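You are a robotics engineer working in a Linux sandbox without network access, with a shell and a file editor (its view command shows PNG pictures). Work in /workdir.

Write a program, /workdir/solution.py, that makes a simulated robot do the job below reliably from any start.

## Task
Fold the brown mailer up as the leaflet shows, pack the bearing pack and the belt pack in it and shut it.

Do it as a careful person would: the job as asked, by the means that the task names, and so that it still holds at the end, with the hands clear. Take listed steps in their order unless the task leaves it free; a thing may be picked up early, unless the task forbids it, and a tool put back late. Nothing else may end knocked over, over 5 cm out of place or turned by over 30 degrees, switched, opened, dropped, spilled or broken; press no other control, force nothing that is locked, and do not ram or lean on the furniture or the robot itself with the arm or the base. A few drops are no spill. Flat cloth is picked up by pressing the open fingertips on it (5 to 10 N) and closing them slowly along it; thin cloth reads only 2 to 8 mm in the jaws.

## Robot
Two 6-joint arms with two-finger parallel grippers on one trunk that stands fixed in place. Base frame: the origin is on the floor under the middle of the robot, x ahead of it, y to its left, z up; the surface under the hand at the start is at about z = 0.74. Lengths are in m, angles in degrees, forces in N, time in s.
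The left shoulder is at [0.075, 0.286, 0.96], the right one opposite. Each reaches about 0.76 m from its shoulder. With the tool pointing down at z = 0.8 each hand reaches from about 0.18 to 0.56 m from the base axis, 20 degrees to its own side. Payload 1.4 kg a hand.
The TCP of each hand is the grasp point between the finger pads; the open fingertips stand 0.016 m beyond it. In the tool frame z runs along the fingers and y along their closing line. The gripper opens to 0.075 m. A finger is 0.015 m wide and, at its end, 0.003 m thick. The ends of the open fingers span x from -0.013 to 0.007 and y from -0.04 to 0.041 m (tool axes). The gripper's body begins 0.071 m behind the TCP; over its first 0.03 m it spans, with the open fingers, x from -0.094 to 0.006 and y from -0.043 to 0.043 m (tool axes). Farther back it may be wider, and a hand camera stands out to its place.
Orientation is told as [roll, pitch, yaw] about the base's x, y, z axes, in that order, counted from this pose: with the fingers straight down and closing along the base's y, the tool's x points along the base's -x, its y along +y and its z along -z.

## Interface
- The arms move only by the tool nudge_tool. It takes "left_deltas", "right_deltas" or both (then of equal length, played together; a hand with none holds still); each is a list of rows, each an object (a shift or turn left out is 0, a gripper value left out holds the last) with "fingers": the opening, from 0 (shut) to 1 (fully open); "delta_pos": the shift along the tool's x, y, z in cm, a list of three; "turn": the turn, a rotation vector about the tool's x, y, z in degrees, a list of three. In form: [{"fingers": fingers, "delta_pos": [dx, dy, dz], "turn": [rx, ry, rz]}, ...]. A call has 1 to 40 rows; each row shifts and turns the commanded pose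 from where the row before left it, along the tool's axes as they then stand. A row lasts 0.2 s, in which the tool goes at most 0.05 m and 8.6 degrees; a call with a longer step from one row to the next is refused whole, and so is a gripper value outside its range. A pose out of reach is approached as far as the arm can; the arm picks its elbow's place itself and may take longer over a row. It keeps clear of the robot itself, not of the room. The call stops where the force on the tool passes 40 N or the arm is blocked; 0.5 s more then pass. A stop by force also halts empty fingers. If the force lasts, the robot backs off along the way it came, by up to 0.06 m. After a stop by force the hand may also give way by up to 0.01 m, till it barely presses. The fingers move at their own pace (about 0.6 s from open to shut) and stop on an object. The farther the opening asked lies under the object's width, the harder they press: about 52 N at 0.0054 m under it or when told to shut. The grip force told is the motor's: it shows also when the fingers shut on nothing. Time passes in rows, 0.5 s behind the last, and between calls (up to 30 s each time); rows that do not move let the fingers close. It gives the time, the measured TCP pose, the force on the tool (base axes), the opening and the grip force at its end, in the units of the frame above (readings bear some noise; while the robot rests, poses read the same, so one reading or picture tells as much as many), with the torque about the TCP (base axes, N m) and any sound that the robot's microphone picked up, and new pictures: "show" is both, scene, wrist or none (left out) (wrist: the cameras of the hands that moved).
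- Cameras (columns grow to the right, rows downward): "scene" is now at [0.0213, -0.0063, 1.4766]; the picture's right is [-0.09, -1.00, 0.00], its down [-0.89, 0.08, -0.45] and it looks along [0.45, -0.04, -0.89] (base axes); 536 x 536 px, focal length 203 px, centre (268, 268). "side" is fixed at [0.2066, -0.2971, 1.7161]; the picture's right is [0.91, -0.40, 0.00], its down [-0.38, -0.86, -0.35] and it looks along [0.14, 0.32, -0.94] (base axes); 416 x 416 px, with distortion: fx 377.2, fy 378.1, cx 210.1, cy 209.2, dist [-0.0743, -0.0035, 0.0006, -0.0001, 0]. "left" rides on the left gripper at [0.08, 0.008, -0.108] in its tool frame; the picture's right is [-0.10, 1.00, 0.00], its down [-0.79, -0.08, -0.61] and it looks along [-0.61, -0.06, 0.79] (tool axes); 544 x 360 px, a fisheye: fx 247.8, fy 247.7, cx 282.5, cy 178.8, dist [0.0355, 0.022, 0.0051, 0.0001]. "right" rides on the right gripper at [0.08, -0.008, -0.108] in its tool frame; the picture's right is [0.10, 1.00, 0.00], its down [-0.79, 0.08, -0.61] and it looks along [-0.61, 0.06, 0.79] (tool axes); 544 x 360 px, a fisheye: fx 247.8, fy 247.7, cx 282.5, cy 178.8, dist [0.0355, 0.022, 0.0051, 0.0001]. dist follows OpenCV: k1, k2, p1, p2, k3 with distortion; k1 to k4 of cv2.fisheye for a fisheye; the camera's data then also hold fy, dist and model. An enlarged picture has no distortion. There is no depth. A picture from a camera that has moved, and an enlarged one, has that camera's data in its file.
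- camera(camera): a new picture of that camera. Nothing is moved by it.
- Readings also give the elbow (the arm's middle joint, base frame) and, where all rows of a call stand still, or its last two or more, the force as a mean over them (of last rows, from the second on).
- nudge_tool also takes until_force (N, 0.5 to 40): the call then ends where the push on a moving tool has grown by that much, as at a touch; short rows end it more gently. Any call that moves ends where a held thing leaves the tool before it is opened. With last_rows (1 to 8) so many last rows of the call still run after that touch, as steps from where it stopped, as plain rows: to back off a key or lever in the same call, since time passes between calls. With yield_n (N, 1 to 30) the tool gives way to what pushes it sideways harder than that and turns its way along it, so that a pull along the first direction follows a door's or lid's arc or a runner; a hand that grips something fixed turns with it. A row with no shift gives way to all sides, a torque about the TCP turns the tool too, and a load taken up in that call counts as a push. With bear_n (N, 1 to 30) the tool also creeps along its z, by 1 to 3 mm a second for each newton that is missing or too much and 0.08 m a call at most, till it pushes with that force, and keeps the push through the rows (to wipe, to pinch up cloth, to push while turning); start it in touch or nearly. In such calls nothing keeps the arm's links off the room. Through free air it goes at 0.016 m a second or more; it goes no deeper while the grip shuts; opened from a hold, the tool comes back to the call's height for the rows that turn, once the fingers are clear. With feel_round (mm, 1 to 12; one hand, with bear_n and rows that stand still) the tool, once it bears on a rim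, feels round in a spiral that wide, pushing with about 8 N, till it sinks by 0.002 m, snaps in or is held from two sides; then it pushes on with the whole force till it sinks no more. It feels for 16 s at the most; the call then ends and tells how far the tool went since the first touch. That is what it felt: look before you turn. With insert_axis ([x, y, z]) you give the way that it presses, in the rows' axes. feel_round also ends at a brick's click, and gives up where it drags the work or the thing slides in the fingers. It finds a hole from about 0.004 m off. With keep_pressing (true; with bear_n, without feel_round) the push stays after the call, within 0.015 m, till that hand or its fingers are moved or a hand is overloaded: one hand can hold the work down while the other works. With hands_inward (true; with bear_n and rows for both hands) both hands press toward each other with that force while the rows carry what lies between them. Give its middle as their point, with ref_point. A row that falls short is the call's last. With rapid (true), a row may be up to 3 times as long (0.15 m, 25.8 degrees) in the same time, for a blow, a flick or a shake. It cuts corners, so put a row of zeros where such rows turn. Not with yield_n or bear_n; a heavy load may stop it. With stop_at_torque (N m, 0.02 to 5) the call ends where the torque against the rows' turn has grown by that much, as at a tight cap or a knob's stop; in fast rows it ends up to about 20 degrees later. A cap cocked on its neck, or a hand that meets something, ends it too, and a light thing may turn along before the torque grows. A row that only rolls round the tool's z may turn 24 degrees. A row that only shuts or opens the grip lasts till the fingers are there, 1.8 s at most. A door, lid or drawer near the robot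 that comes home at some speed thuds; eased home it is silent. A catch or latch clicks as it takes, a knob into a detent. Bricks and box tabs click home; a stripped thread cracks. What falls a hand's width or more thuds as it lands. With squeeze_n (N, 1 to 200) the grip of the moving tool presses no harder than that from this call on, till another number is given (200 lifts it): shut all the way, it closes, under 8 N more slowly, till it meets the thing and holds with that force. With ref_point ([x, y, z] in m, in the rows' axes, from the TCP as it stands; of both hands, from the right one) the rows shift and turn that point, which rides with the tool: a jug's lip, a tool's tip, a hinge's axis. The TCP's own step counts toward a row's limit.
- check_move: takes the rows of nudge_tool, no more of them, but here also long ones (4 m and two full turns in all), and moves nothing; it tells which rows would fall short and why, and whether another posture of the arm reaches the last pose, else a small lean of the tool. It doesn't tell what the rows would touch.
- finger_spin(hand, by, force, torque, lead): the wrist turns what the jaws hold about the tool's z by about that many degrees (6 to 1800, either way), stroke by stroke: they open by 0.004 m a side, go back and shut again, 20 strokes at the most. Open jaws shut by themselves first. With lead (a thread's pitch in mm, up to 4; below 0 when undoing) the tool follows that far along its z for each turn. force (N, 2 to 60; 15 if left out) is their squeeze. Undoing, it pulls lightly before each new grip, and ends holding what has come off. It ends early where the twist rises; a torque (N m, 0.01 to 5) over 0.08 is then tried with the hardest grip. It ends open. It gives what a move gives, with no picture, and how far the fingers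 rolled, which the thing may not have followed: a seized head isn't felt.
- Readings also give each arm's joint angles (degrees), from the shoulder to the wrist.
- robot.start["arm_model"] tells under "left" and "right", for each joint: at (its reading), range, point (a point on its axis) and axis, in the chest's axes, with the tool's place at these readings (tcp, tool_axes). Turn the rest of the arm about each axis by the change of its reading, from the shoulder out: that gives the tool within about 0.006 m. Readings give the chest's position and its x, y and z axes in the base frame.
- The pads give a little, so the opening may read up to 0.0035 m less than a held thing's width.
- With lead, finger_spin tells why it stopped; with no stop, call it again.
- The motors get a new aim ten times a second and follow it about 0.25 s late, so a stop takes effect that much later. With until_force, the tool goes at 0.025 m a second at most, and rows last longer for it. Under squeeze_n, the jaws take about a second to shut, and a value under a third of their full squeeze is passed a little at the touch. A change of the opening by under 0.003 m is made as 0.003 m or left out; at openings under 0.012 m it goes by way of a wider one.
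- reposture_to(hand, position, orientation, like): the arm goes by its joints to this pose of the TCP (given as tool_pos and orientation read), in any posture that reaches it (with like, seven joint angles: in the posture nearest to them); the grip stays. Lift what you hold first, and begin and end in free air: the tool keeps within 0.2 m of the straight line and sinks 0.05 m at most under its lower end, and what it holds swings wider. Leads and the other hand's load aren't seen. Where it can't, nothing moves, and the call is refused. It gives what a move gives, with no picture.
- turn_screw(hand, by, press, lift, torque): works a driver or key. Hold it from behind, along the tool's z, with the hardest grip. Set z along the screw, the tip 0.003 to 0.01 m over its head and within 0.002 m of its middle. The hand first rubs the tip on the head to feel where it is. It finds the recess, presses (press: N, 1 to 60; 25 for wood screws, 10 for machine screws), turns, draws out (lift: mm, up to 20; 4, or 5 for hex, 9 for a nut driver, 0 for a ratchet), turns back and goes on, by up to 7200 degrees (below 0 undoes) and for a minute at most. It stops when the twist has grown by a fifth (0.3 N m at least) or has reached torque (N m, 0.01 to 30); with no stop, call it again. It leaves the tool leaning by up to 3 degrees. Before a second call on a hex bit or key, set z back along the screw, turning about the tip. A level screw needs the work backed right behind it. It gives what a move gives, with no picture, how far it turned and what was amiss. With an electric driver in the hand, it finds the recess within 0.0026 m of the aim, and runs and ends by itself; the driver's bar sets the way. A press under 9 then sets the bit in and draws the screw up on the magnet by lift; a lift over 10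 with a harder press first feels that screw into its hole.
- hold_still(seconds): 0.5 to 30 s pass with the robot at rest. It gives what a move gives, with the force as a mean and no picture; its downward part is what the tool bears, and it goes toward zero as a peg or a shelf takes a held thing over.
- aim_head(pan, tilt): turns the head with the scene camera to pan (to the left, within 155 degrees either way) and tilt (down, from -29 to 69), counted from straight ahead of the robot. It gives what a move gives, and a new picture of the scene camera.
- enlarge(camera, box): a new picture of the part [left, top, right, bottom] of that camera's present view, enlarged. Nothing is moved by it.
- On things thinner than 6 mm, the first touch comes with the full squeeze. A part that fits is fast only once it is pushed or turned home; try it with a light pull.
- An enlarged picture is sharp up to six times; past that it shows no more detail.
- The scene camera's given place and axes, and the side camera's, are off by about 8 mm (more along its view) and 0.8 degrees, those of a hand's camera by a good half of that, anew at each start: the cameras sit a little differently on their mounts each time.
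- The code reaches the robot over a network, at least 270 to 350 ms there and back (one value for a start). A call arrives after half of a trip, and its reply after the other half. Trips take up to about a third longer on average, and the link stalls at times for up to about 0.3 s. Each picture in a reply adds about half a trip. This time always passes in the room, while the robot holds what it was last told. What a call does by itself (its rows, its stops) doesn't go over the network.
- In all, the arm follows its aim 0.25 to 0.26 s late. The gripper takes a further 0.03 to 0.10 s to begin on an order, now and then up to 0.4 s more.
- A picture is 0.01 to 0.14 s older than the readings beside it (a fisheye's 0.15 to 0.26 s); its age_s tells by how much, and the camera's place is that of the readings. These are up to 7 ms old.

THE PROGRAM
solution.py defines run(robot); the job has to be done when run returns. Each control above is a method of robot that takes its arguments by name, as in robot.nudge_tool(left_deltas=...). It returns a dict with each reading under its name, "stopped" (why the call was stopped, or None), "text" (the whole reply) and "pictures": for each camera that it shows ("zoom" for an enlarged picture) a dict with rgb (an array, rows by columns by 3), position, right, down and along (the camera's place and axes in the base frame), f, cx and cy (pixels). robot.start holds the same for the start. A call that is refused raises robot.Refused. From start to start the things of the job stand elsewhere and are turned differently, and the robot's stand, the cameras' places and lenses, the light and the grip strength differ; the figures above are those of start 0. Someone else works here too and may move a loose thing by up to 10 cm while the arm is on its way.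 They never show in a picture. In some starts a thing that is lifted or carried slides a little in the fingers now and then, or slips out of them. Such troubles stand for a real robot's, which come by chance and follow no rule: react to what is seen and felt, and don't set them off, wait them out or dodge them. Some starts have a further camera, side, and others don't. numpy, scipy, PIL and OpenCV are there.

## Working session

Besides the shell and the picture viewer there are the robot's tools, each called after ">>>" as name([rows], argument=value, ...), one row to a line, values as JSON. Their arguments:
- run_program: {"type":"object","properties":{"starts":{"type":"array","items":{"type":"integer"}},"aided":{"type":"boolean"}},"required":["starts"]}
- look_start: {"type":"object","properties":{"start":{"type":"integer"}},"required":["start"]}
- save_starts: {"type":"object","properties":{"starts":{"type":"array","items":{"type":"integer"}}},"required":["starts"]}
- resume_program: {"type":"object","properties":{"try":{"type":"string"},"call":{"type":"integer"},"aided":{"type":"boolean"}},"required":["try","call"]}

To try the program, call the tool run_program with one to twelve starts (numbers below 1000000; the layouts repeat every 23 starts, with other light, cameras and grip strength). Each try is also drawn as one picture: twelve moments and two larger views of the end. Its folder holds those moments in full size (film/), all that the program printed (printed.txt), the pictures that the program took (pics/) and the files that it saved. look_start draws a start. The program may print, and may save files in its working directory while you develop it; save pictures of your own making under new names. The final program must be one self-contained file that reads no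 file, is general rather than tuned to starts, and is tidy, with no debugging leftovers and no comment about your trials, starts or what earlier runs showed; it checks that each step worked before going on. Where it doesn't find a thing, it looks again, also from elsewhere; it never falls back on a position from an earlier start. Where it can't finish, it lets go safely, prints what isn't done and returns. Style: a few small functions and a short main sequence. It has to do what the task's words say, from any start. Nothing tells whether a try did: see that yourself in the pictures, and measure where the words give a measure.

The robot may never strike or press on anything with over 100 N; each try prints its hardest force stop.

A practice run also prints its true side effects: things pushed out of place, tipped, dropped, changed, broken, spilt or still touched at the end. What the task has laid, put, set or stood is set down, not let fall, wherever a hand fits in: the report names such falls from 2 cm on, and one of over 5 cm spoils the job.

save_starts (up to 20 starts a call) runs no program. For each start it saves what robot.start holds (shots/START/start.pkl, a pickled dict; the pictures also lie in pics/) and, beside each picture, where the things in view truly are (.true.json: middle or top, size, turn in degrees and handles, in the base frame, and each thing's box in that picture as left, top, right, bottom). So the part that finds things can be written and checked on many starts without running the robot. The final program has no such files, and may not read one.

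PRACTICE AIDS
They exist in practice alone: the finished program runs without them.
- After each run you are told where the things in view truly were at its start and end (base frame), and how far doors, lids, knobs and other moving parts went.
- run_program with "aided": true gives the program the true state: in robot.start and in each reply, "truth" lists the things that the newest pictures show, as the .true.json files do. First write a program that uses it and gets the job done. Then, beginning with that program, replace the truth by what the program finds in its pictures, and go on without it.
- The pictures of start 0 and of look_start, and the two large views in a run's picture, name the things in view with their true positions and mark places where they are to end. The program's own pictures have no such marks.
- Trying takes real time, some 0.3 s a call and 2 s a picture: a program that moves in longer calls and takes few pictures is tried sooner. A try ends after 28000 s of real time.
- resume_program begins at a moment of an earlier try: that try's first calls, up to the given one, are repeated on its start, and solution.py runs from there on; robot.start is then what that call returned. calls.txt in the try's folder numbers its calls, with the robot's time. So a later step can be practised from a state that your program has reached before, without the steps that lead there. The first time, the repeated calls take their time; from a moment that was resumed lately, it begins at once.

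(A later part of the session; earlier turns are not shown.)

```bash
cd /workdir; cat src/45_table.py src/47_plan.py src/50_setup.py src/60_fold.py
```

```text
# ---------------------------------------------------------------- the table, and dragging the mailer about on it
# Places on the table are complex numbers here.

def flat(points):
    return points[..., 0] + 1j * points[..., 1]


def raised(place, height):
    return np.stack(np.broadcast_arrays(np.real(place), np.imag(place), height), -1)


class Table:
    """The table's front edge and right end, and the room on it.  The last of the views is the head's, which alone gives the edge."""

    def __init__(self, views, box):
        level, places = box.origin[2], flat(GRID)
        greens = [is_table(*from_above(view, level)) & (abs(places - flat(view.eye)) < 1.8 * (view.eye[2] - level)) for view in views]
        green = cv2.morphologyEx(np.any(greens, 0).astype('uint8'), cv2.MORPH_OPEN, np.ones((5, 5)))
        card = np.isfinite(box.first_hit(box.origin + 1e5 * Z, raised(places.ravel(), 0))).reshape(green.shape)
        card = cv2.dilate(card.astype('uint8'), np.ones((7, 7)))
        labels = cv2.connectedComponents(green | card)[1]
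        top = labels == labels[card > 0][0]
        bare = top & (green > 0)
        normals = np.exp(1j * np.radians(np.arange(-70, 70, 0.25)))
        depths = (places[bare & greens[-1]][::3] / normals[:, None]).real
        edges = np.percentile(depths, 0.05, axis=1)
        front = ((depths < edges[:, None] + 10).sum(1) * (edges > 0)).argmax()
        self.inward, self.edge = normals[front], edges[front] - CELL / 2
        self.end = np.percentile((places[bare] / self.inward).imag, 0.3)
        self.free = top | (self.depth(places) < 8)
        self.clear(0, 0)

    def depth(self, places):
        """How far behind the front edge."""
        return (places / self.inward).real - self.edge

    def from_end(self, places):
        """How far to the left of the right end, where a wall stands."""
        return (places / self.inward).imag - self.end

    def clear(self, place, radius):
        self.free |= abs(flat(GRID) - place) < radius
        outside, inside = (cv2.distanceTransform(mask.astype('uint8'), cv2.DIST_L2, 5) for mask in (self.free, ~self.free))
        self.distances = CELL * (outside - inside)

    def room(self, places, height=0):
        """How far it is to the nearest thing that is not to be moved; such things are low, or lean away."""
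        index = [np.clip(((part - first) / CELL + 0.5).astype(int), 0, size - 1)
                 for part, first, size in zip((places.real, places.imag), GRID[0, 0], GRID.shape)]
        return np.minimum(self.distances[tuple(index)] + 0.25 * height, self.from_end(places))


GYRATION, DRAG_FORCE, CARD_FRICTION = 150, 6, 0.35
DRAG_SPOTS = np.array([complex(x, y) for x in range(-180, 181, 30) for y in range(-30, 31, 30) if abs(x) != 90] +
                      [complex(x, y) for x in range(-60, 61, 30) for y in (-85, 80, 125, 155, 185)])


def footprint(box):
    """Points of the mailer's outline seen from above, from its centre of mass."""
    hull = cv2.convexHull(box.local(box.edges()[0])[:, :2].astype('float32'))[:, 0]
    return flat(border(cv2.approxPolyDP(hull, 3, True)[:, 0].astype(float), 22)[0] - box.middle())


def centre_and_turn(box):
    return flat(box.point(box.middle())), flat(box.axes[:, 0])


def room_for(cell, places):
    return np.min([cell.table.room(places)] + [abs(places - flat(pack.origin)) - 40 for pack in cell.packs.values()], 0)


def way_to_go(centre, turn, goal):
    """About how far the mailer has yet to be dragged; turning it also shifts it."""
    goal_centre, goal_turn = centre_and_turn(goal)
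    shift, swing = abs(centre - goal_centre), 125 * abs(np.angle(turn / goal_turn))
    return np.maximum(shift, swing) + 0.3 * (shift + swing)


def plan_stroke(cell, goal):
    """The best stroke of one fingertip, behind which the card trails: the hand, the tip's path and the mailer after it."""
    table, box = cell.table, cell.box
    centre, turn = centre_and_turn(box)
    spots = DRAG_SPOTS[((DRAG_SPOTS.imag < 40) | (box.folds.get('back', 0) < 5)) & ((DRAG_SPOTS.imag > -40) | (box.folds.get('front', 0) < 5))]
    lever = (spots - flat(box.middle()))[:, None, None]
    pull, length = np.exp(1j * np.radians(np.arange(0, 360, 15)))[:, None], np.r_[0:320:10]
    rate = (pull * lever.conj()).imag / (abs(lever) ** 2 + GYRATION ** 2) + 1e-9
    turns = turn * np.exp(1j * rate * length)
    centres = centre + (pull - 1j * rate * lever) * (turns - turn) / (1j * rate)
    tips = centres + turns * lever
    rooms = np.min([room_for(cell, centres + turns * point) for point in footprint(box)], 0)
    safe = ((rooms >= min(14, rooms[0, 0, 0] - 3)) & (table.depth(centres) > min(60, table.depth(centre) - 3))
            & (table.depth(tips) > 12) & (table.from_end(tips) > 90))
    costs = []
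    for arm in cell.arms.values():
        reach = tips - flat(arm.shoulder)
        fine = safe & (abs(reach) > 220) & (abs(reach) < 620) & (table.room(tips + 60 * reach / abs(reach)) > 25)
        for height, force in ((45, 0), (CARD, DRAG_FORCE)):
            fine[fine] = arm.margin(reaching(arm, raised(tips[fine], box.origin[2] + height), force * raised(CARD_FRICTION * (pull * turns)[fine], -1))) > 5.5
        costs.append(np.where(np.cumprod(fine, -1), way_to_go(centres, turns, goal) + 0.03 * length + 0.01 * abs(reach), np.inf))
    hand, spot, way, end = np.unravel_index(np.argmin(costs), np.shape(costs))
    if end == 0:
        raise Failed('there is no room to move the mailer')
    after = box.changed((0, 0, np.degrees(np.angle(turns[spot, way, end] / turn))))
    after.origin += raised(centres[spot, way, end] - centre_and_turn(after)[0], 0)
    return SIDES[hand], tips[spot, way, :end + 1], after


def reaching(arm, point, force=NO_FORCE):
    """A way to a point with the sail away from the shoulder, leaning back as far as the distance needs.  Takes arrays too."""
    reach = flat(point - arm.shoulder)
    angles = np.stack([np.angle(reach, deg=True) - 90, np.interp(abs(reach), (250, 340, 430, 630), (-10, 0, 0, 38))], -1)
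    return Way(point, Rotation.from_euler('ZX', angles, degrees=True).as_matrix() @ tool(), force, SHUT)


def drag(cell, side, path):
    """Presses a fingertip on the card and draws it along the path."""
    arm = cell.arms[side]
    points = [raised(place, cell.box.origin[2] + CARD) for place in (*path, 1.6 * path[-1] - 0.6 * path[-2])]
    cell.fly({side: [reaching(arm, points[0] + 45 * Z)]})
    cell.move(side, *[reaching(arm, points[0] + height * Z, -force * Z) for height, force in ((10, 0), (0, 0), (0, 0), (0, DRAG_FORCE))], pace=12)
    offset = (arm.pose()[0] - points[0]) * (1, 1, 0)
    cell.move(side, *[reaching(arm, b + offset, DRAG_FORCE * (CARD_FRICTION * unit(b - a) - Z)) for a, b in zip(points, points[1:])],
              reaching(arm, points[-1] + offset, DRAG_FORCE * (CARD_FRICTION * unit(points[-1] - points[-2]) - Z)),
              reaching(arm, points[-1] + offset), reaching(arm, points[-1] + offset + 45 * Z), pace=15)
    cell.park(side)


def drag_toward(cell, goal):
    side, path, after = plan_stroke(cell, goal)
    drag(cell, side, path)
    cell.box = after
    cell.track()


# ---------------------------------------------------------------- choosing where to work

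Method = namedtuple('Method', 'work side sequels', defaults=((),))      # a sequel must be done in the same place
Frames = namedtuple('Frames', 'origin axes')
ENOUGH, AMPLE = 4, 8


def stacked(boxes):
    return Frames(np.array([box.origin for box in boxes]), np.array([box.axes for box in boxes]))


def frames_at(cell, places, turns):
    """Frames on the table at the places, with their X along the turns."""
    return Frames(raised(places, cell.box.origin[2]), Rotation.from_rotvec(np.angle(turns)[:, None] * Z).as_matrix())


def frame_of(frames, index):
    return Box(frames.origin[index], bearing(*frames.axes[index, :2, 1]))


def rehearse(method):
    """The ways that a method sends the hand at work and its helper, but for those that are near others."""
    frame = Box((0, 0, 0), 90, {'back': 85, 'lid': 6})
    hands, chosen = (Rehearsal(method.side, frame), Rehearsal(-method.side, frame)), []
    method.work(*hands)
    for hand in hands:
        marks = np.array([way.tip + vec([0, 0, 0], [0, 0, -HAND], [100, 0, -128]) @ way.tool.T + 10 * way.force for way in hand.ways])
        apart = np.full(len(marks), np.inf)
        while apart.max(initial=0) > 35:
            chosen.append((hand.side, hand.ways[apart.argmax()]))
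            apart = np.minimum(apart, np.linalg.norm(marks - marks[apart.argmax()], axis=2).max(1))
    return chosen


def comfort(cell, method, frames):
    """For each of some places of the mailer, how much the hands have to spare in a method, in degrees or 3 mm."""
    table = cell.table
    worst = np.max([comfort(cell, sequel, frames) for sequel in method.sequels] or [np.full(len(frames.origin), 20.0)], 0)
    for side, way in rehearse(method):
        left = np.flatnonzero(worst > -10)
        arm, way = cell.arms[side], placed(Frames(frames.origin[left], frames.axes[left]), side, way)
        points = arm.outline(way, arm.inverse(way.tip, way.tool))
        room = np.minimum(table.room(flat(points), points[..., 2] - cell.box.origin[2]).min(0), table.from_end(flat(points[-2:])).min(0) - 65)
        if np.any(way.force[:, 2] < -3):
            room = np.minimum(room, table.depth(flat(way.tip)) + 4)
        worst[left] = np.min([worst[left], arm.margin(way), room / 3], 0)
    return worst


def best_method(cell, methods):
    """The method that the hands can do best where the mailer lies now, and its comfort."""
    comforts = [comfort(cell, method, stacked([cell.box]))[0] for method in methods]
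    return methods[np.argmax(comforts)], max(comforts)


def best_place(cell, jobs):
    """A place for the mailer that serves the first job and many of the next, and is not far to go.  Also tells how many."""
    table, box = cell.table, cell.box
    depth, along, turn = (part.ravel() for part in np.meshgrid(np.arange(5, 330, 10), np.arange(100, 800, 20), np.arange(-180, 180, 10)))
    origins, turns = (table.edge + depth + 1j * (table.end + along)) * table.inward, table.inward * np.exp(1j * np.radians(turn - 90))
    centres = origins + turns * flat(box.middle())
    free = (np.min([room_for(cell, centres + turns * point) for point in footprint(box)], 0) > 16) & (table.depth(centres) > 45)
    frames, distance = frames_at(cell, origins[free], turns[free]), way_to_go(centres[free], turns[free], box)
    best, worst, left = (-np.inf, None, 0), np.full(free.sum(), 14.0), np.arange(free.sum())
    for count, job in enumerate(jobs, 1):
        some = Frames(frames.origin[left], frames.axes[left])
        worst[left] = np.minimum(worst[left], np.max([comfort(cell, method, some) for method in job.methods], 0))
        left = left[worst[left] > (ENOUGH if count == 1 else AMPLE - 1)]
        if not len(left):
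            break
        scores = 150 * count + 40 * worst[left] - distance[left]
        index = left[scores.argmax()]
        best = max(best, (scores.max(), index, count))
    if not best[2]:
        raise Failed('there is no place on the table where both hands reach the mailer')
    return frame_of(frames, best[1]).changed(folds=box.folds), best[2]


def carry_toward(cell, goal):
    """Takes the mailer by its front wall and slides it toward the goal, as far as the better hand can."""
    shift = np.r_[(goal.origin - cell.box.origin)[:2], wrap(goal.heading - cell.box.heading)]
    frames = [cell.box.changed(share * shift) for share in np.linspace(0, 1, 13)]
    paths = {side: [placed(frame, side, on_front_wall()) for frame in frames] for side in SIDES}
    spare = {side: np.minimum.accumulate([cell.arms[side].margin(way) for way in paths[side]]) for side in SIDES}
    side = max(SIDES, key=lambda side: np.clip(spare[side], 0, AMPLE).sum())
    count = max(1, (spare[side] > 1).sum())
    hold_front_wall(Hand(cell, side), 0)
    cell.move(side, *paths[side][:count], pace=15)
    cell.box = frames[count - 1]
    release_front_wall(Hand(cell, side))
    cell.track()


def bring_within_reach(cell, jobs):
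    """Moves the mailer, if need be, to where the first job can be done, and returns the method for it."""
    can_carry, too_late = cell.box.folds.get('front', 0) > 60, cell.box.is_settled(('wing', RIGHT)) and cell.box.folds['lid'] > 15
    if best_method(cell, jobs[0].methods)[1] < ENOUGH + can_carry and not too_late:
        goal, count = best_place(cell, jobs)
        for stroke in range(16):
            least = np.minimum.accumulate([best_method(cell, job.methods)[1] for job in jobs[:count]])
            if least[-1] > ENOUGH + 1 or least[0] > ENOUGH and (stroke > 8 or way_to_go(*centre_and_turn(cell.box), goal) < 20):
                break
            (carry_toward if can_carry else drag_toward)(cell, goal)
        else:
            raise Failed('the mailer could not be brought to its place')
    return best_method(cell, jobs[0].methods)[0]


# ---------------------------------------------------------------- getting ready

def find_blank(cell):
    """Finds the flat blank from the head, turning the head to other directions if need be."""
    for pan in (None, -10, -50, 30):
        if pan is not None:
            cell.head = View(cell.robot.aim_head(pan=pan, tilt=62)['pictures']['scene'])
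        share, box = search_mailer(cell.overview(), cell.box or Box((400, 0, 740), 0))
        if share > 0.5:
            view = cell.look(box.point(MIDDLE), 270)
            sighting = sight_blank(view, box)
            if sighting:
                cell.sightings.append((box, view, *sighting))
                return recalibrate(cell)
    raise Failed('the flat mailer was not found')


def recalibrate(cell):
    last = cell.sightings[-1][0]
    cell.head_errors, cell.box = adjust(cell.sightings, cell.arms, cell.head_errors, 740)
    cell.sightings = [(cell.box if box is last else box, *rest) for box, *rest in cell.sightings]
    for arm in cell.arms.values():
        arm.aim = Way(*arm.pose())


LOOKOUTS = [((50, -50, 140), tool(0, 0, 0)), ((110, -20, 120), tool(10, 0, 35)), ((70, 10, 110), tool(90, 35, 0)),
            ((50, -70, 120), tool(55, 0, -15)), ((30, -70, 130), tool(-5, 30, 0))]


def calibrate(cell, side):
    """Looks at the blank from the hand in several postures and fits the arm's errors."""
    arm = cell.arms[side]
    toward = (cell.box.point(MIDDLE) - arm.shoulder) * (1, 1, 0)
    spot = arm.shoulder + unit(toward) * np.clip(np.linalg.norm(toward) - 30, 360, 450)
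    frame = Box((*spot[:2], cell.box.origin[2]), bearing(*toward[:2]) - 40 * side)
    for point, axes in LOOKOUTS:
        way = placed(frame, side, Way(vec(*point), axes, grip=OPEN))
        if arm.margin(way) < 2:
            continue
        cell.fly({side: [way]})
        view = cell.look_from_hand(side)
        sighting = sight_blank(view, cell.box)
        if sighting:
            cell.sightings.append((cell.box, view, *sighting))
            if sum(view.arm is arm for _, view, *_ in cell.sightings) == 1:
                recalibrate(cell)
    cell.park(side)
    recalibrate(cell)


def get_ready(cell):
    for side in SIDES:
        cell.repose(side)
    find_blank(cell)
    for side in SIDES:
        calibrate(cell, side)
    views = [view.correct(view.arm.errors) for _, view, *_ in cell.sightings if view.arm] + [cell.look_from_hand(RIGHT), cell.overview()]
    cell.table = Table(views, cell.box)
    find_packs(cell, views, PACKS)


def look_closely(cell, jobs):
    """Brings the blank to where the folding begins, and fits the arms' errors once more there."""
    bring_within_reach(cell, jobs[1:])
    find_blank(cell)
    for side in SIDES:
        calibrate(cell, side)
    return True


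# ---------------------------------------------------------------- folding

HOLD = 15


def swung(hinge, outward, radius, angle, offset=0):
    """A point of a panel that lay along `outward` from its hinge and has risen by the angle, `offset` off its inner face."""
    return hinge + radius * (cos(angle) * outward + sin(angle) * Z) + offset * (cos(angle) * Z - sin(angle) * outward)


def with_pad(point, axes, outward, force=NO_FORCE, grip=OPEN):
    """The way that puts the pad of the open hand's outer finger at a point."""
    return Way(point - grip / 2 * axes[:, 1] * np.sign(axes[:, 1] @ outward), axes, force, grip)


def lift_edge(hand, hinge, outward, radius, axes, top):
    """Catches a flat panel's edge on a finger pad and leads it up along its arc.  The pad keeps pressing toward the hinge."""
    def on_edge(angle, push, lift):
        return with_pad(swung(hinge, outward, radius, angle), axes, outward, swung(0, outward, -push, angle, lift), 40)

    hand.press(with_pad(hinge + (radius + 9) * outward, axes, outward, grip=40).tip, axes, 3, 40)
    hand.move(*[on_edge(0, push, lift) for push, lift in ((1.5, -3), (3, -3), (4.5, -3), (5, -2), (5, -1), (5, 0))],
              *[on_edge(angle, 5, min(0.9, angle / 14)) for angle in np.r_[1:14:2, 15:top + 1:3]],
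              on_edge(0.8 * top, 0, 0), on_edge(0.6 * top, 0, 0), on_edge(0.5 * top, -1, 0))


def crease_lid(hand, holder, sail=90):
    """Bends the lid up a little by the tuck flap's edge, so that a finger fits under it."""
    holder.press(vec(0, 88, 5), tool(90, 35, -10), HOLD, SHUT)
    lift_edge(hand, vec(10, 110.5, 1.5), Y, 154, tool(sail, 15, 8 * sin(sail)), 42)
    hand.leave()
    holder.leave()


def under_tuck(angle, out=0):
    return with_pad(swung(vec(50 + out, 52.5, 1.5), Y, 186, angle), spin(max(angle - 20, 0) / 2 * X) @ tool(0, 20, 65), X)


def raise_back_wall(hand, holder):
    holder.press(vec(0, 10, 5), tool(90, 35), HOLD, 60)
    hand.fly(under_tuck(12, 70))
    hand.move(under_tuck(2.5, 50), under_tuck(2.5))
    hand.move(*[under_tuck(angle) for angle in (*range(8, 87, 6), *range(80, 31, -6))], under_tuck(32, 70))
    hand.park()
    holder.leave()


BEFORE_FRONT_WALL = [Way(vec(20, -124, height), tool(90, 35, -22), grip=SHUT) for height in (90, 14)]


def behind_front_wall(angle, force=0, radius=44):
    return Way(swung(vec(20, -52.5, 1.5), -Y, radius, angle, np.interp(angle, (20, 60), (-8, -4))),
               tool(90, 35, np.interp(angle, (25, 90), (-42, -34))), swung(0, -Y, 0, angle, force), SHUT)


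def lift_front_wall(hand, holder):
    """Rocks the blank onto its half raised back wall, gets a finger under the front wall and bends it up."""
    def straddling(rock, force):
        return Way(vec(25, 52.5, 3) + spin(rock * X) @ vec(0, -12, 7), spin((10 + rock) * X) @ tool(90, 25), -force * Z, OPEN)

    hand.fly(*BEFORE_FRONT_WALL)
    holder.press(*straddling(0, 0)[:2], 2, OPEN)
    holder.move(straddling(-22, 2))
    hand.move(behind_front_wall(22, 0, 39), behind_front_wall(26, 2, 39), pace=15)
    holder.move(straddling(0, 4), straddling(5, 8), straddling(5, HOLD))
    hand.move(*[behind_front_wall(angle, 3.8, 39) for angle in range(28, 79, 5)],
              *[behind_front_wall(angle) for angle in (65, 55, 45, 35, 25)], *BEFORE_FRONT_WALL[::-1])
    hand.park()
    holder.leave()


def fold_front_wall(hand, holder, start=25, over=162):
    holder.press(vec(-14, 30, 5), tool(90, 35), HOLD, SHUT)
    hand.fly(*BEFORE_FRONT_WALL)
    hand.move(behind_front_wall(start),
              *[behind_front_wall(angle, np.interp(angle, (start, start + 20, 135, over), (0, 3, 4.5, 11))) for angle in np.linspace(start, over, 22)])
    hand.move(*[behind_front_wall(angle) for angle in np.linspace(over, 70, 7)])
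    hand.leave()
    holder.leave(110)


def behind_lid(angle, out=0, force=0):
    """The shut fingers behind the lid, sliding down onto the back wall as that comes over."""
    reach, gap = np.interp(angle, (80, 120, 131), (172, 100, 38)), np.interp(angle, (30, 100), (16, 5))
    crease = swung(vec(55 + out, 52.5, 1.5), Y, min(reach, 58), angle)
    return Way(swung(crease, Y, max(reach - 58, 0), angle + 18 * (reach > 58), -gap),
               tool(0, np.interp(angle, (10, 60, 120), (30, 15, 5)), np.interp(angle, (130, 150), (45, 22))),
               swung(0, Y, -min(force / 3, 0.4 + force / 5) * (angle > 80), angle, force), SHUT)


def behind_back_wall(angle, out=0):
    return Way(swung(vec(55 + out, 52.5, 1.5 + out / 3), Y, 42, angle, -6),
               tool(0, np.interp(angle, (100, 140), (-9, 5)) + out / 6, np.interp(angle, (130, 150), (45, 22))), grip=SHUT)


def fold_back_wall(hand, holder):
    """The fingers weave on their way down the lid, so that their friction does not buckle it."""
    def pushing_at(angle, out=0):
        return behind_lid(angle, out, np.interp(angle, (20, 50, 80, 120, 132, 158), (0, 0.9, 1, 2.2, 4, 20)))

    holder.press(vec(165, 0, 5), tool(90, 38), HOLD, 60)
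    hand.fly(behind_lid(10, 110))
    hand.move(*map(pushing_at, range(10, 81, 7)))
    hand.move(*[pushing_at(angle, (12, -4)[i % 2]) for i, angle in enumerate((87, 94, 101, 108, 114, 120, 123, 126, 129))], pace=10)
    hand.move(*map(pushing_at, range(132, 145, 3)))
    with suppress(Failed):      # the wall may block the arm at the very end
        hand.move(*map(pushing_at, (147, 151, 155, 159, 159, 159)))
    hand.move(*[behind_back_wall(angle) for angle in np.linspace(158, 55, 14)], behind_back_wall(55, 110))
    hand.park()
    holder.leave()
```

```bash
cd /workdir; cat src/70_packs.py src/80_jobs.py; W=150 dev/g.sh 093 68; W=150 dev/g.sh 093 59
```

```text
# ---------------------------------------------------------------- the packs
# A pack is gripped across its width, with the hand leaning along its length.

LEANS, PACKING_LEAN = (0, 18, 33, 40), 33


def over_pack(lean, height, grip=None):
    return Way(vec(0, 0, height), tool(90, lean), grip=grip)


def reach_down(lean):
    return lambda hand, helper=None: hand.move(over_pack(lean, 70, OPEN), over_pack(lean, 8))


def grasp_comfort(cell, side, lean, frames):
    """The hand's comfort over some places of a pack.  It is less where the hand leans toward the mailer."""
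    camera = flat(frames.origin + side * (100 + 1.5 * lean) * frames.axes[..., 0])
    apart = abs(camera - flat(cell.box.origin)) if cell.box.folds.get('back', 0) > 45 else np.inf
    return np.minimum(comfort(cell, Method(reach_down(lean), side), frames), np.maximum((apart - 150) / 3, ENOUGH - 1))


def grasp_frame(cell, name, side, lean):
    """The pack's frame, turned end for end if that suits the hand better, and the hand's comfort there."""
    frames = [cell.packs[name].changed((0, 0, turn)) for turn in (0, 180)]
    comforts = grasp_comfort(cell, side, lean, stacked(frames))
    return frames[comforts.argmax()], comforts.max()


def find_packs(cell, views, names):
    """Notes where those of the named packs lie that the views show.  Tells whether they showed all."""
    found = {name: sight_pack(views, PACKS[name], cell.box.origin[2]) for name in names}
    for name in filter(found.get, names):
        if name not in cell.packs:
            cell.table.clear(flat(found[name].origin), 65)
        cell.packs[name] = found[name]
    return all(found.values())


def look_for_pack(cell, name):
    """Looks where a pack lay last, then from the parked hands, then all over the table."""
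    def views():
        if name in cell.packs:
            yield cell.look(cell.packs[name].origin, 200)
        yield from map(cell.look_from_hand, SIDES)
        yield from (cell.look(vec(420, y, cell.box.origin[2]), 300) for y in (0, -350, 350))
        for place in (cell.table.edge + 60 + 1j * (cell.table.end + np.arange(150, 900, 180))) * cell.table.inward:
            arm = min(cell.arms.values(), key=lambda arm: abs(place - flat(arm.shoulder)))
            way = reaching(arm, raised(place, 950))._replace(grip=OPEN)
            if arm.margin(way) > 2:
                cell.fly({arm.side: [way]})
                yield cell.look_from_hand(arm.side)
                cell.park(arm.side)

    if not any(find_packs(cell, [view], [name]) for view in views()):
        raise Failed(f'the {name} was not found')
    cell.park(*SIDES)


def check_hold(hand, name):
    if abs(hand.arm.opening - PACKS[name].width) > 7:
        raise Failed(f'the {name} is not in the hand')


def pick_up(cell, name, side, lean):
    """Goes over the pack till the hand's camera shows it right below, and lifts it."""
    for _ in range(4):
        hand = Hand(cell, side, grasp_frame(cell, name, side, lean)[0])
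        hand.fly(over_pack(lean, 70, OPEN))
        if not find_packs(cell, [cell.look_from_hand(side)], [name]):
            raise Failed(f'the {name} is not where it was')
        if np.linalg.norm(cell.packs[name].origin - hand.frame.origin) < 25:
            break
    hand = Hand(cell, side, grasp_frame(cell, name, side, lean)[0])
    hand.move(over_pack(lean, 35), over_pack(lean, 20), over_pack(lean, 3), over_pack(lean, 3), pace=12)
    hand.move(over_pack(lean, 3, SHUT), over_pack(lean, 3))
    check_hold(hand, name)
    hand.move(over_pack(lean, 38))


def set_down(hand, name, lean, height):
    """Carries the held pack over the origin of the hand's frame, at a height, and lowers it there."""
    hand.move(over_pack(lean, height), pace=35)
    check_hold(hand, name)
    hand.move(over_pack(lean, 15), over_pack(lean, 2), over_pack(lean, 2), pace=12)
    hand.move(over_pack(lean, 2, PACKS[name].width + 12), over_pack(lean, 2))
    hand.move(over_pack(lean, max(height, 70)))
    hand.park()
    hand.cell.packs[name] = hand.frame


def put_aside(cell, name, route, least=-1000):
    """Moves a pack to a free spot as far as need be from the mailer's route, and turns it handily for packing."""
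    places = flat(GRID[::5, ::5]).ravel()
    others = [abs(places - flat(pack.origin)) - 50 for other, pack in cell.packs.items() if other != name]
    places = places[(np.min([cell.table.room(places), *others], 0) > 50) & (cell.table.depth(places) > 45)]
    places, turns = (part.ravel() for part in np.meshgrid(places, np.exp(1j * np.radians([-70, -35, 0, 35, 70]))))
    worth = np.minimum(abs(places[:, None] - route).min(1), 335) - 0.1 * abs(places - flat(cell.packs[name].origin))
    plans = []
    for side in SIDES:
        frames = frames_at(cell, places, side * turns * (flat(cell.arms[side].shoulder) - places))
        for_packing = grasp_comfort(cell, side, PACKING_LEAN, frames)
        for lean in LEANS:
            ease = np.minimum(np.minimum(for_packing, grasp_comfort(cell, side, lean, frames)), grasp_frame(cell, name, side, lean)[1])
            scores = np.where(ease > ENOUGH + 1, worth + 4 * np.minimum(ease, 10) - lean / 2, -np.inf)
            plans.append((scores.max(), side, lean, frame_of(frames, scores.argmax())))
    score, side, lean, spot = max(plans, key=lambda plan: plan[0])
    if score > least:
        pick_up(cell, name, side, lean)
        hand = Hand(cell, side, spot)
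        hand.fly(over_pack(lean, 38))
        set_down(hand, name, lean, 38)


def make_room(cell, jobs):
    """Puts aside the packs that lie where the flat blank has to go."""
    trial, route, jobs = copy.copy(cell), [centre_and_turn(cell.box)[0]], [job for job in jobs if job.methods]
    trial.packs = {}
    while jobs:
        goal, count = best_place(trial, jobs)
        route.append(centre_and_turn(goal)[0])
        trial.box, jobs = goal.changed(folds={name: fold for job in jobs[:count] for name, fold in job.folds.items()}), jobs[count:]
    for name, pack in list(cell.packs.items()):
        apart = abs(flat(pack.origin) - np.array(route)).min()
        if apart < 295:
            bring_to_hand(cell, name)
            put_aside(cell, name, np.array(route), apart + 20)
    return True


def reach_berths(hand, helper):
    hand.move(*[Way(vec(x, 0, height), tool(0, PACKING_LEAN), grip=60) for x in (-30, 30) for height in (5, 85)])


def is_packed(cell, name):
    """Whether a pack's colour is seen inside the mailer."""
    view, pack = cell.look(cell.box.origin, 150), PACKS[name]
    points = cell.box.point([(x, y, CARD + PACK_HEIGHT) for x in range(-76, 77, 2) for y in range(-48, 49, 2)])
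    return 4 * pack.is_its_colour(*view.sample(view.project(points))).sum() > 0.15 * pack.length * pack.width


def draw_pack(hand, helper=None):
    hand.press(PACK_HEIGHT * Z, tool(90, 33), 4, SHUT)
    hand.move(*[Way(vec(x, 0, PACK_HEIGHT), tool(90, 33), vec(1.5, 0, -4)) for x in (10, 80)], pace=12)
    hand.leave(50)


def draw_nearer(cell, name):
    """Draws a pack toward the open table in front of an arm, with a fingertip."""
    place, turns, plans = flat(cell.packs[name].origin), np.exp(1j * np.radians(np.arange(0, 360, 15))), []
    ends = place + 75 * turns
    free = (cell.table.room(ends) > 35) & (cell.table.depth(ends) > 35) & (abs(ends[:, None] - flat(cell.box.edges()[0])).min(1) > 35)
    for arm in cell.arms.values():
        frames = frames_at(cell, np.full(len(turns), place), arm.side * turns)
        costs = abs(abs(ends - flat(arm.shoulder)) - 380) - np.minimum(cell.table.from_end(ends), 170)
        costs = np.where(free & (comfort(cell, Method(draw_pack, arm.side), frames) > 1), costs, np.inf)
        plans.append((costs.min(), arm.side, frame_of(frames, costs.argmin())))
    cost, side, frame = min(plans, key=lambda plan: plan[0])
    if cost < np.inf:
        draw_pack(Hand(cell, side, frame))


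def bring_to_hand(cell, name):
    """Finds a pack, and draws it nearer for as long as no hand can grip it well."""
    look_for_pack(cell, name)
    for _ in range(3):
        if max(grasp_frame(cell, name, side, lean)[1] for side in SIDES for lean in LEANS) < ENOUGH + 2:
            draw_nearer(cell, name)
            look_for_pack(cell, name)


def make_handy(cell, name):
    """Shifts a pack if it cannot be gripped for packing where it lies, and returns the hand that is to pack it."""
    def best_hand():
        return max((grasp_frame(cell, name, side, PACKING_LEAN)[1], side) for side in SIDES)

    bring_to_hand(cell, name)
    if best_hand()[0] < ENOUGH:
        put_aside(cell, name, flat(cell.box.origin[None]))
    if best_hand()[0] < 0:
        raise Failed(f'the {name} is out of reach')
    return best_hand()[1]


def stow(cell, jobs):
    """Fetches a pack and lays it in the mailer, carrying it low and round the lid.  Tells whether it lies there."""
    name = jobs[0].name
    if not is_packed(cell, name):
        side = make_handy(cell, name)
        bring_within_reach(cell, [jobs[0]._replace(methods=[Method(reach_berths, side)]), *jobs[1:]])
        pick_up(cell, name, side, PACKING_LEAN)
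        x, y, _ = cell.box.local(cell.packs[name].origin)
        round_lid = ([(np.sign(x) * 250, 60, 38)] if y > 60 else []) + [(np.sign(x) * 190, -10, 38)]
        ways = [placed(cell.box, side, Way(vec(*point) * (side, 1, 1), tool(0, PACKING_LEAN))) for point in round_lid]
        cell.fly({side: [way for way in ways if cell.arms[side].margin(way) > 2] or [cell.parking(side)]})
        cell.track()
        cell.move(side, cell.arms[side].aim._replace(tip=cell.arms[side].aim.tip * (1, 1, 0) + (cell.box.origin[2] + 85) * Z))
        set_down(Hand(cell, side, Box(cell.box.point((PACKS[name].berth, 0, CARD)), cell.box.heading - 90 * side)), name, PACKING_LEAN, 82)
        cell.track()
        if not is_packed(cell, name):
            return False
    cell.packs.pop(name, None)
    return True


# ---------------------------------------------------------------- the job

def fold(cell, jobs):
    """Does the first of the jobs, and tells whether its creases stand as they should."""
    job, method = jobs[0], bring_within_reach(cell, jobs)
    method.work(Hand(cell, method.side), Hand(cell, -method.side))
    cell.box = cell.box.changed(folds={name: angle for name, angle in job.folds.items() if not cell.box.is_settled(name)})
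    cell.track(*job.folds)
    return all(cell.box.folds[name] >= least for name, least in job.least.items())


def shut(cell, jobs):
    if fold(cell, jobs) and is_lid_down(cell):
        return True
    cell.box = cell.box.changed(folds={'lid': 52, 'tuck': RESTING['tuck']})
    cell.track('lid')
    return False


Job = namedtuple('Job', 'name methods folds least do', defaults=({}, {}, fold))


def either_hand(work, sequels=()):
    return [Method(work, side, sequels) for side in SIDES]


JOBS = [
    Job('make room', [], do=make_room),
    Job('look closely', [], do=look_closely),
    Job('crease the lid', either_hand(crease_lid), {'lid': 12}, {'lid': 6}),
    Job('raise the back wall', either_hand(raise_back_wall), {'back': 22}, {'back': 10}),
    Job('lift the front wall', either_hand(lift_front_wall), {'front': 35}, {'front': 20}),
    Job('fold the front wall up', either_hand(fold_front_wall), {'front': 85}, {'front': 70}),
    Job('fold the back wall up', either_hand(fold_back_wall), {'back': 85, 'lid': 4}, {'back': 68}),
    *[Job('fold two ears in', [Method(fold_ears, side)], {('front ear', side): 85, ('back ear', side): 85},
          {('front ear', side): 68, ('back ear', side): 68}) for side in SIDES],
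    *[job for side in SIDES for job in (
        Job('lift a side flap', [Method(lift_side_flap, side)], {('outer', side): 30}, {('outer', side): 16}),
        Job('roll a side wall in', [Method(roll_side_wall, side, [Method(roll_curled_flap, side)])], {('outer', side): 50, ('rim', side): 50, ('inner', side): 60},
            {('inner', side): LATCHED['inner']}))],
    *[Job(name, either_hand(reach_berths), do=stow) for name in PACKS],
    Job('fold the tuck flap', either_hand(fold_tuck), {'tuck': 50}, {'tuck': RESTING['tuck']}),
    Job('fold the wings', either_hand(fold_wings, either_hand(shut_lid)), {'lid': 24}, {('wing', side): RESTING['wing'] for side in SIDES}),
    Job('shut the lid', either_hand(shut_lid), {'lid': 90}, do=shut),
]


def persist(cell, jobs):
    """Does the first of the jobs, anew if need be."""
    job = jobs[0]
    for attempt in range(4):
        try:
            if job.do(cell, jobs):
                return
            print(f'{job.name}: the result is not as it should be')
        except Failed as trouble:
            print(f'{job.name}: {trouble}')
            cell.withdraw()
            cell.track(*job.folds)
    raise Failed('it did not work in four attempts')


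def run(robot):
    cell, jobs = Cell(robot), list(JOBS)
    try:
        get_ready(cell)
        while jobs:
            persist(cell, jobs)
            jobs.pop(0)
        print('The mailer is folded, packed and shut.')
    except (Failed, robot.Refused) as trouble:
        cell.withdraw()
        print(f'Stopped: {trouble}.  Not done: {"; ".join(job.name for job in jobs)}.')
 [3] TRUE [0.454, -0.398, 0.741] 174.0 tilt 0 back=-0
 ready [ 451.2 -404.2 743.6] 173 edge 335 inward -46 end -374 {'belt pack': (array([ 164., -506.]), 11), 'bearing pack': (array([602., -72.]), 43)} si
PRINT make room: there is no place on the table where both hands reach the mailer
 seen [ 451.3 -404.2 743.6] 173.5 
PRINT make room: there is no place on the table where both hands reach the mailer
 seen [ 451.3 -404.2 743.6] 173.5 
PRINT make room: there is no place on the table where both hands reach the mailer
 seen [ 451.3 -404.2 743.6] 173.5 
PRINT make room: there is no place on the table where both hands reach the mailer
 seen [ 451.3 -404.2 743.6] 173.5 
STOPPED Traceback (most recent call last):
 raise Failed('it did not work in four attempts')
<run_path>.Failed: it did not work in four attempts
 [3] TRUE [0.376, -0.375, 0.741] -59.0 tilt 0 back=-0
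 ready [ 374. -331.5 763.8] -52 edge 302 inward -38 end -408 {'belt pack': (array([ 163., -540.]), 110), 'bearing pack': (array([516., -12.]), 172)} s
 goal [ 273.6 -147.9 763.8] -28 1
 goal [ 398.2 -118.3 763.8] -18 4
 goal [ 449.9 -133.3 763.8] -18 1
 goal [ 406.1 -124.5 763.8] 2 2
 goal [463.2 -67.6 763.8] -8 2
 goal [447.5 -55.3 763.8] 2 6
 wall draw nearer
 wall draw nearer
 wall draw nearer
 pick bearing pack -1 40 [513.6 -13.9]
 !! 43 stopped in row 16 (left hand): the force on the tool passed its limit at 40 N (the readings are from after the stop); the commanded pose is now
PRINT make room: a move was cut short: stopped in row 16 (left hand): the force on the tool passed its limit at 40 N (the readings are from after the 
 seen [ 374. -331.5 763.8] -52.0 
 goal [ 273.6 -147.9 763.8] -28 1
 goal [ 398.2 -118.3 763.8] -18 4
 goal [ 449.9 -133.3 763.8] -18 1
 goal [ 406.1 -124.5 763.8] 2 2
 goal [463.2 -67.6 763.8] -8 2
 goal [447.5 -55.3 763.8] 2 6
 wall draw nearer
 wall draw nearer
 wall draw nearer
 pick bearing pack -1 40 [513.7 -14. ]
 !! 62 stopped in row 16 (left hand): the force on the tool passed its limit at 40 N (the readings are from after the stop); the commanded pose is now
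PRINT make room: a move was cut short: stopped in row 16 (left hand): the force on the tool passed its limit at 40 N (the readings are from after the 
 seen [ 374. -331.5 763.8] -52.0 
 goal [ 273.6 -147.9 763.8] -28 1
 goal [ 398.2 -118.3 763.8] -18 4
 goal [ 449.9 -133.3 763.8] -18 1
 goal [ 406.1 -124.5 763.8] 2 2
 goal [463.2 -67.6 763.8] -8 2
 goal [447.5 -55.3 763.8] 2 6
 wall draw nearer
 wall draw nearer
 wall draw nearer
 pick bearing pack -1 40 [513.7 -14. ]
PRINT make room: the bearing pack is not where it was
 seen [ 374. -331.5 763.8] -52.0 
 goal [ 273.6 -147.9 763.8] -28 1
 goal [ 398.2 -118.3 763.8] -18 4
 goal [ 449.9 -133.3 763.8] -18 1
 goal [ 406.1 -124.5 763.8] 2 2
 goal [463.2 -67.6 763.8] -8 2
 goal [447.5 -55.3 763.8] 2 6
 wall draw nearer
 wall draw nearer
 wall draw nearer
 pick bearing pack -1 40 [513.7 -14. ]
PRINT make room: the bearing pack is not where it was
 seen [ 374. -331.5 763.8] -52.0 
STOPPED Traceback (most recent call last):
 raise Failed('it did not work in four attempts')
<run_path>.Failed: it did not work in four attempts
```

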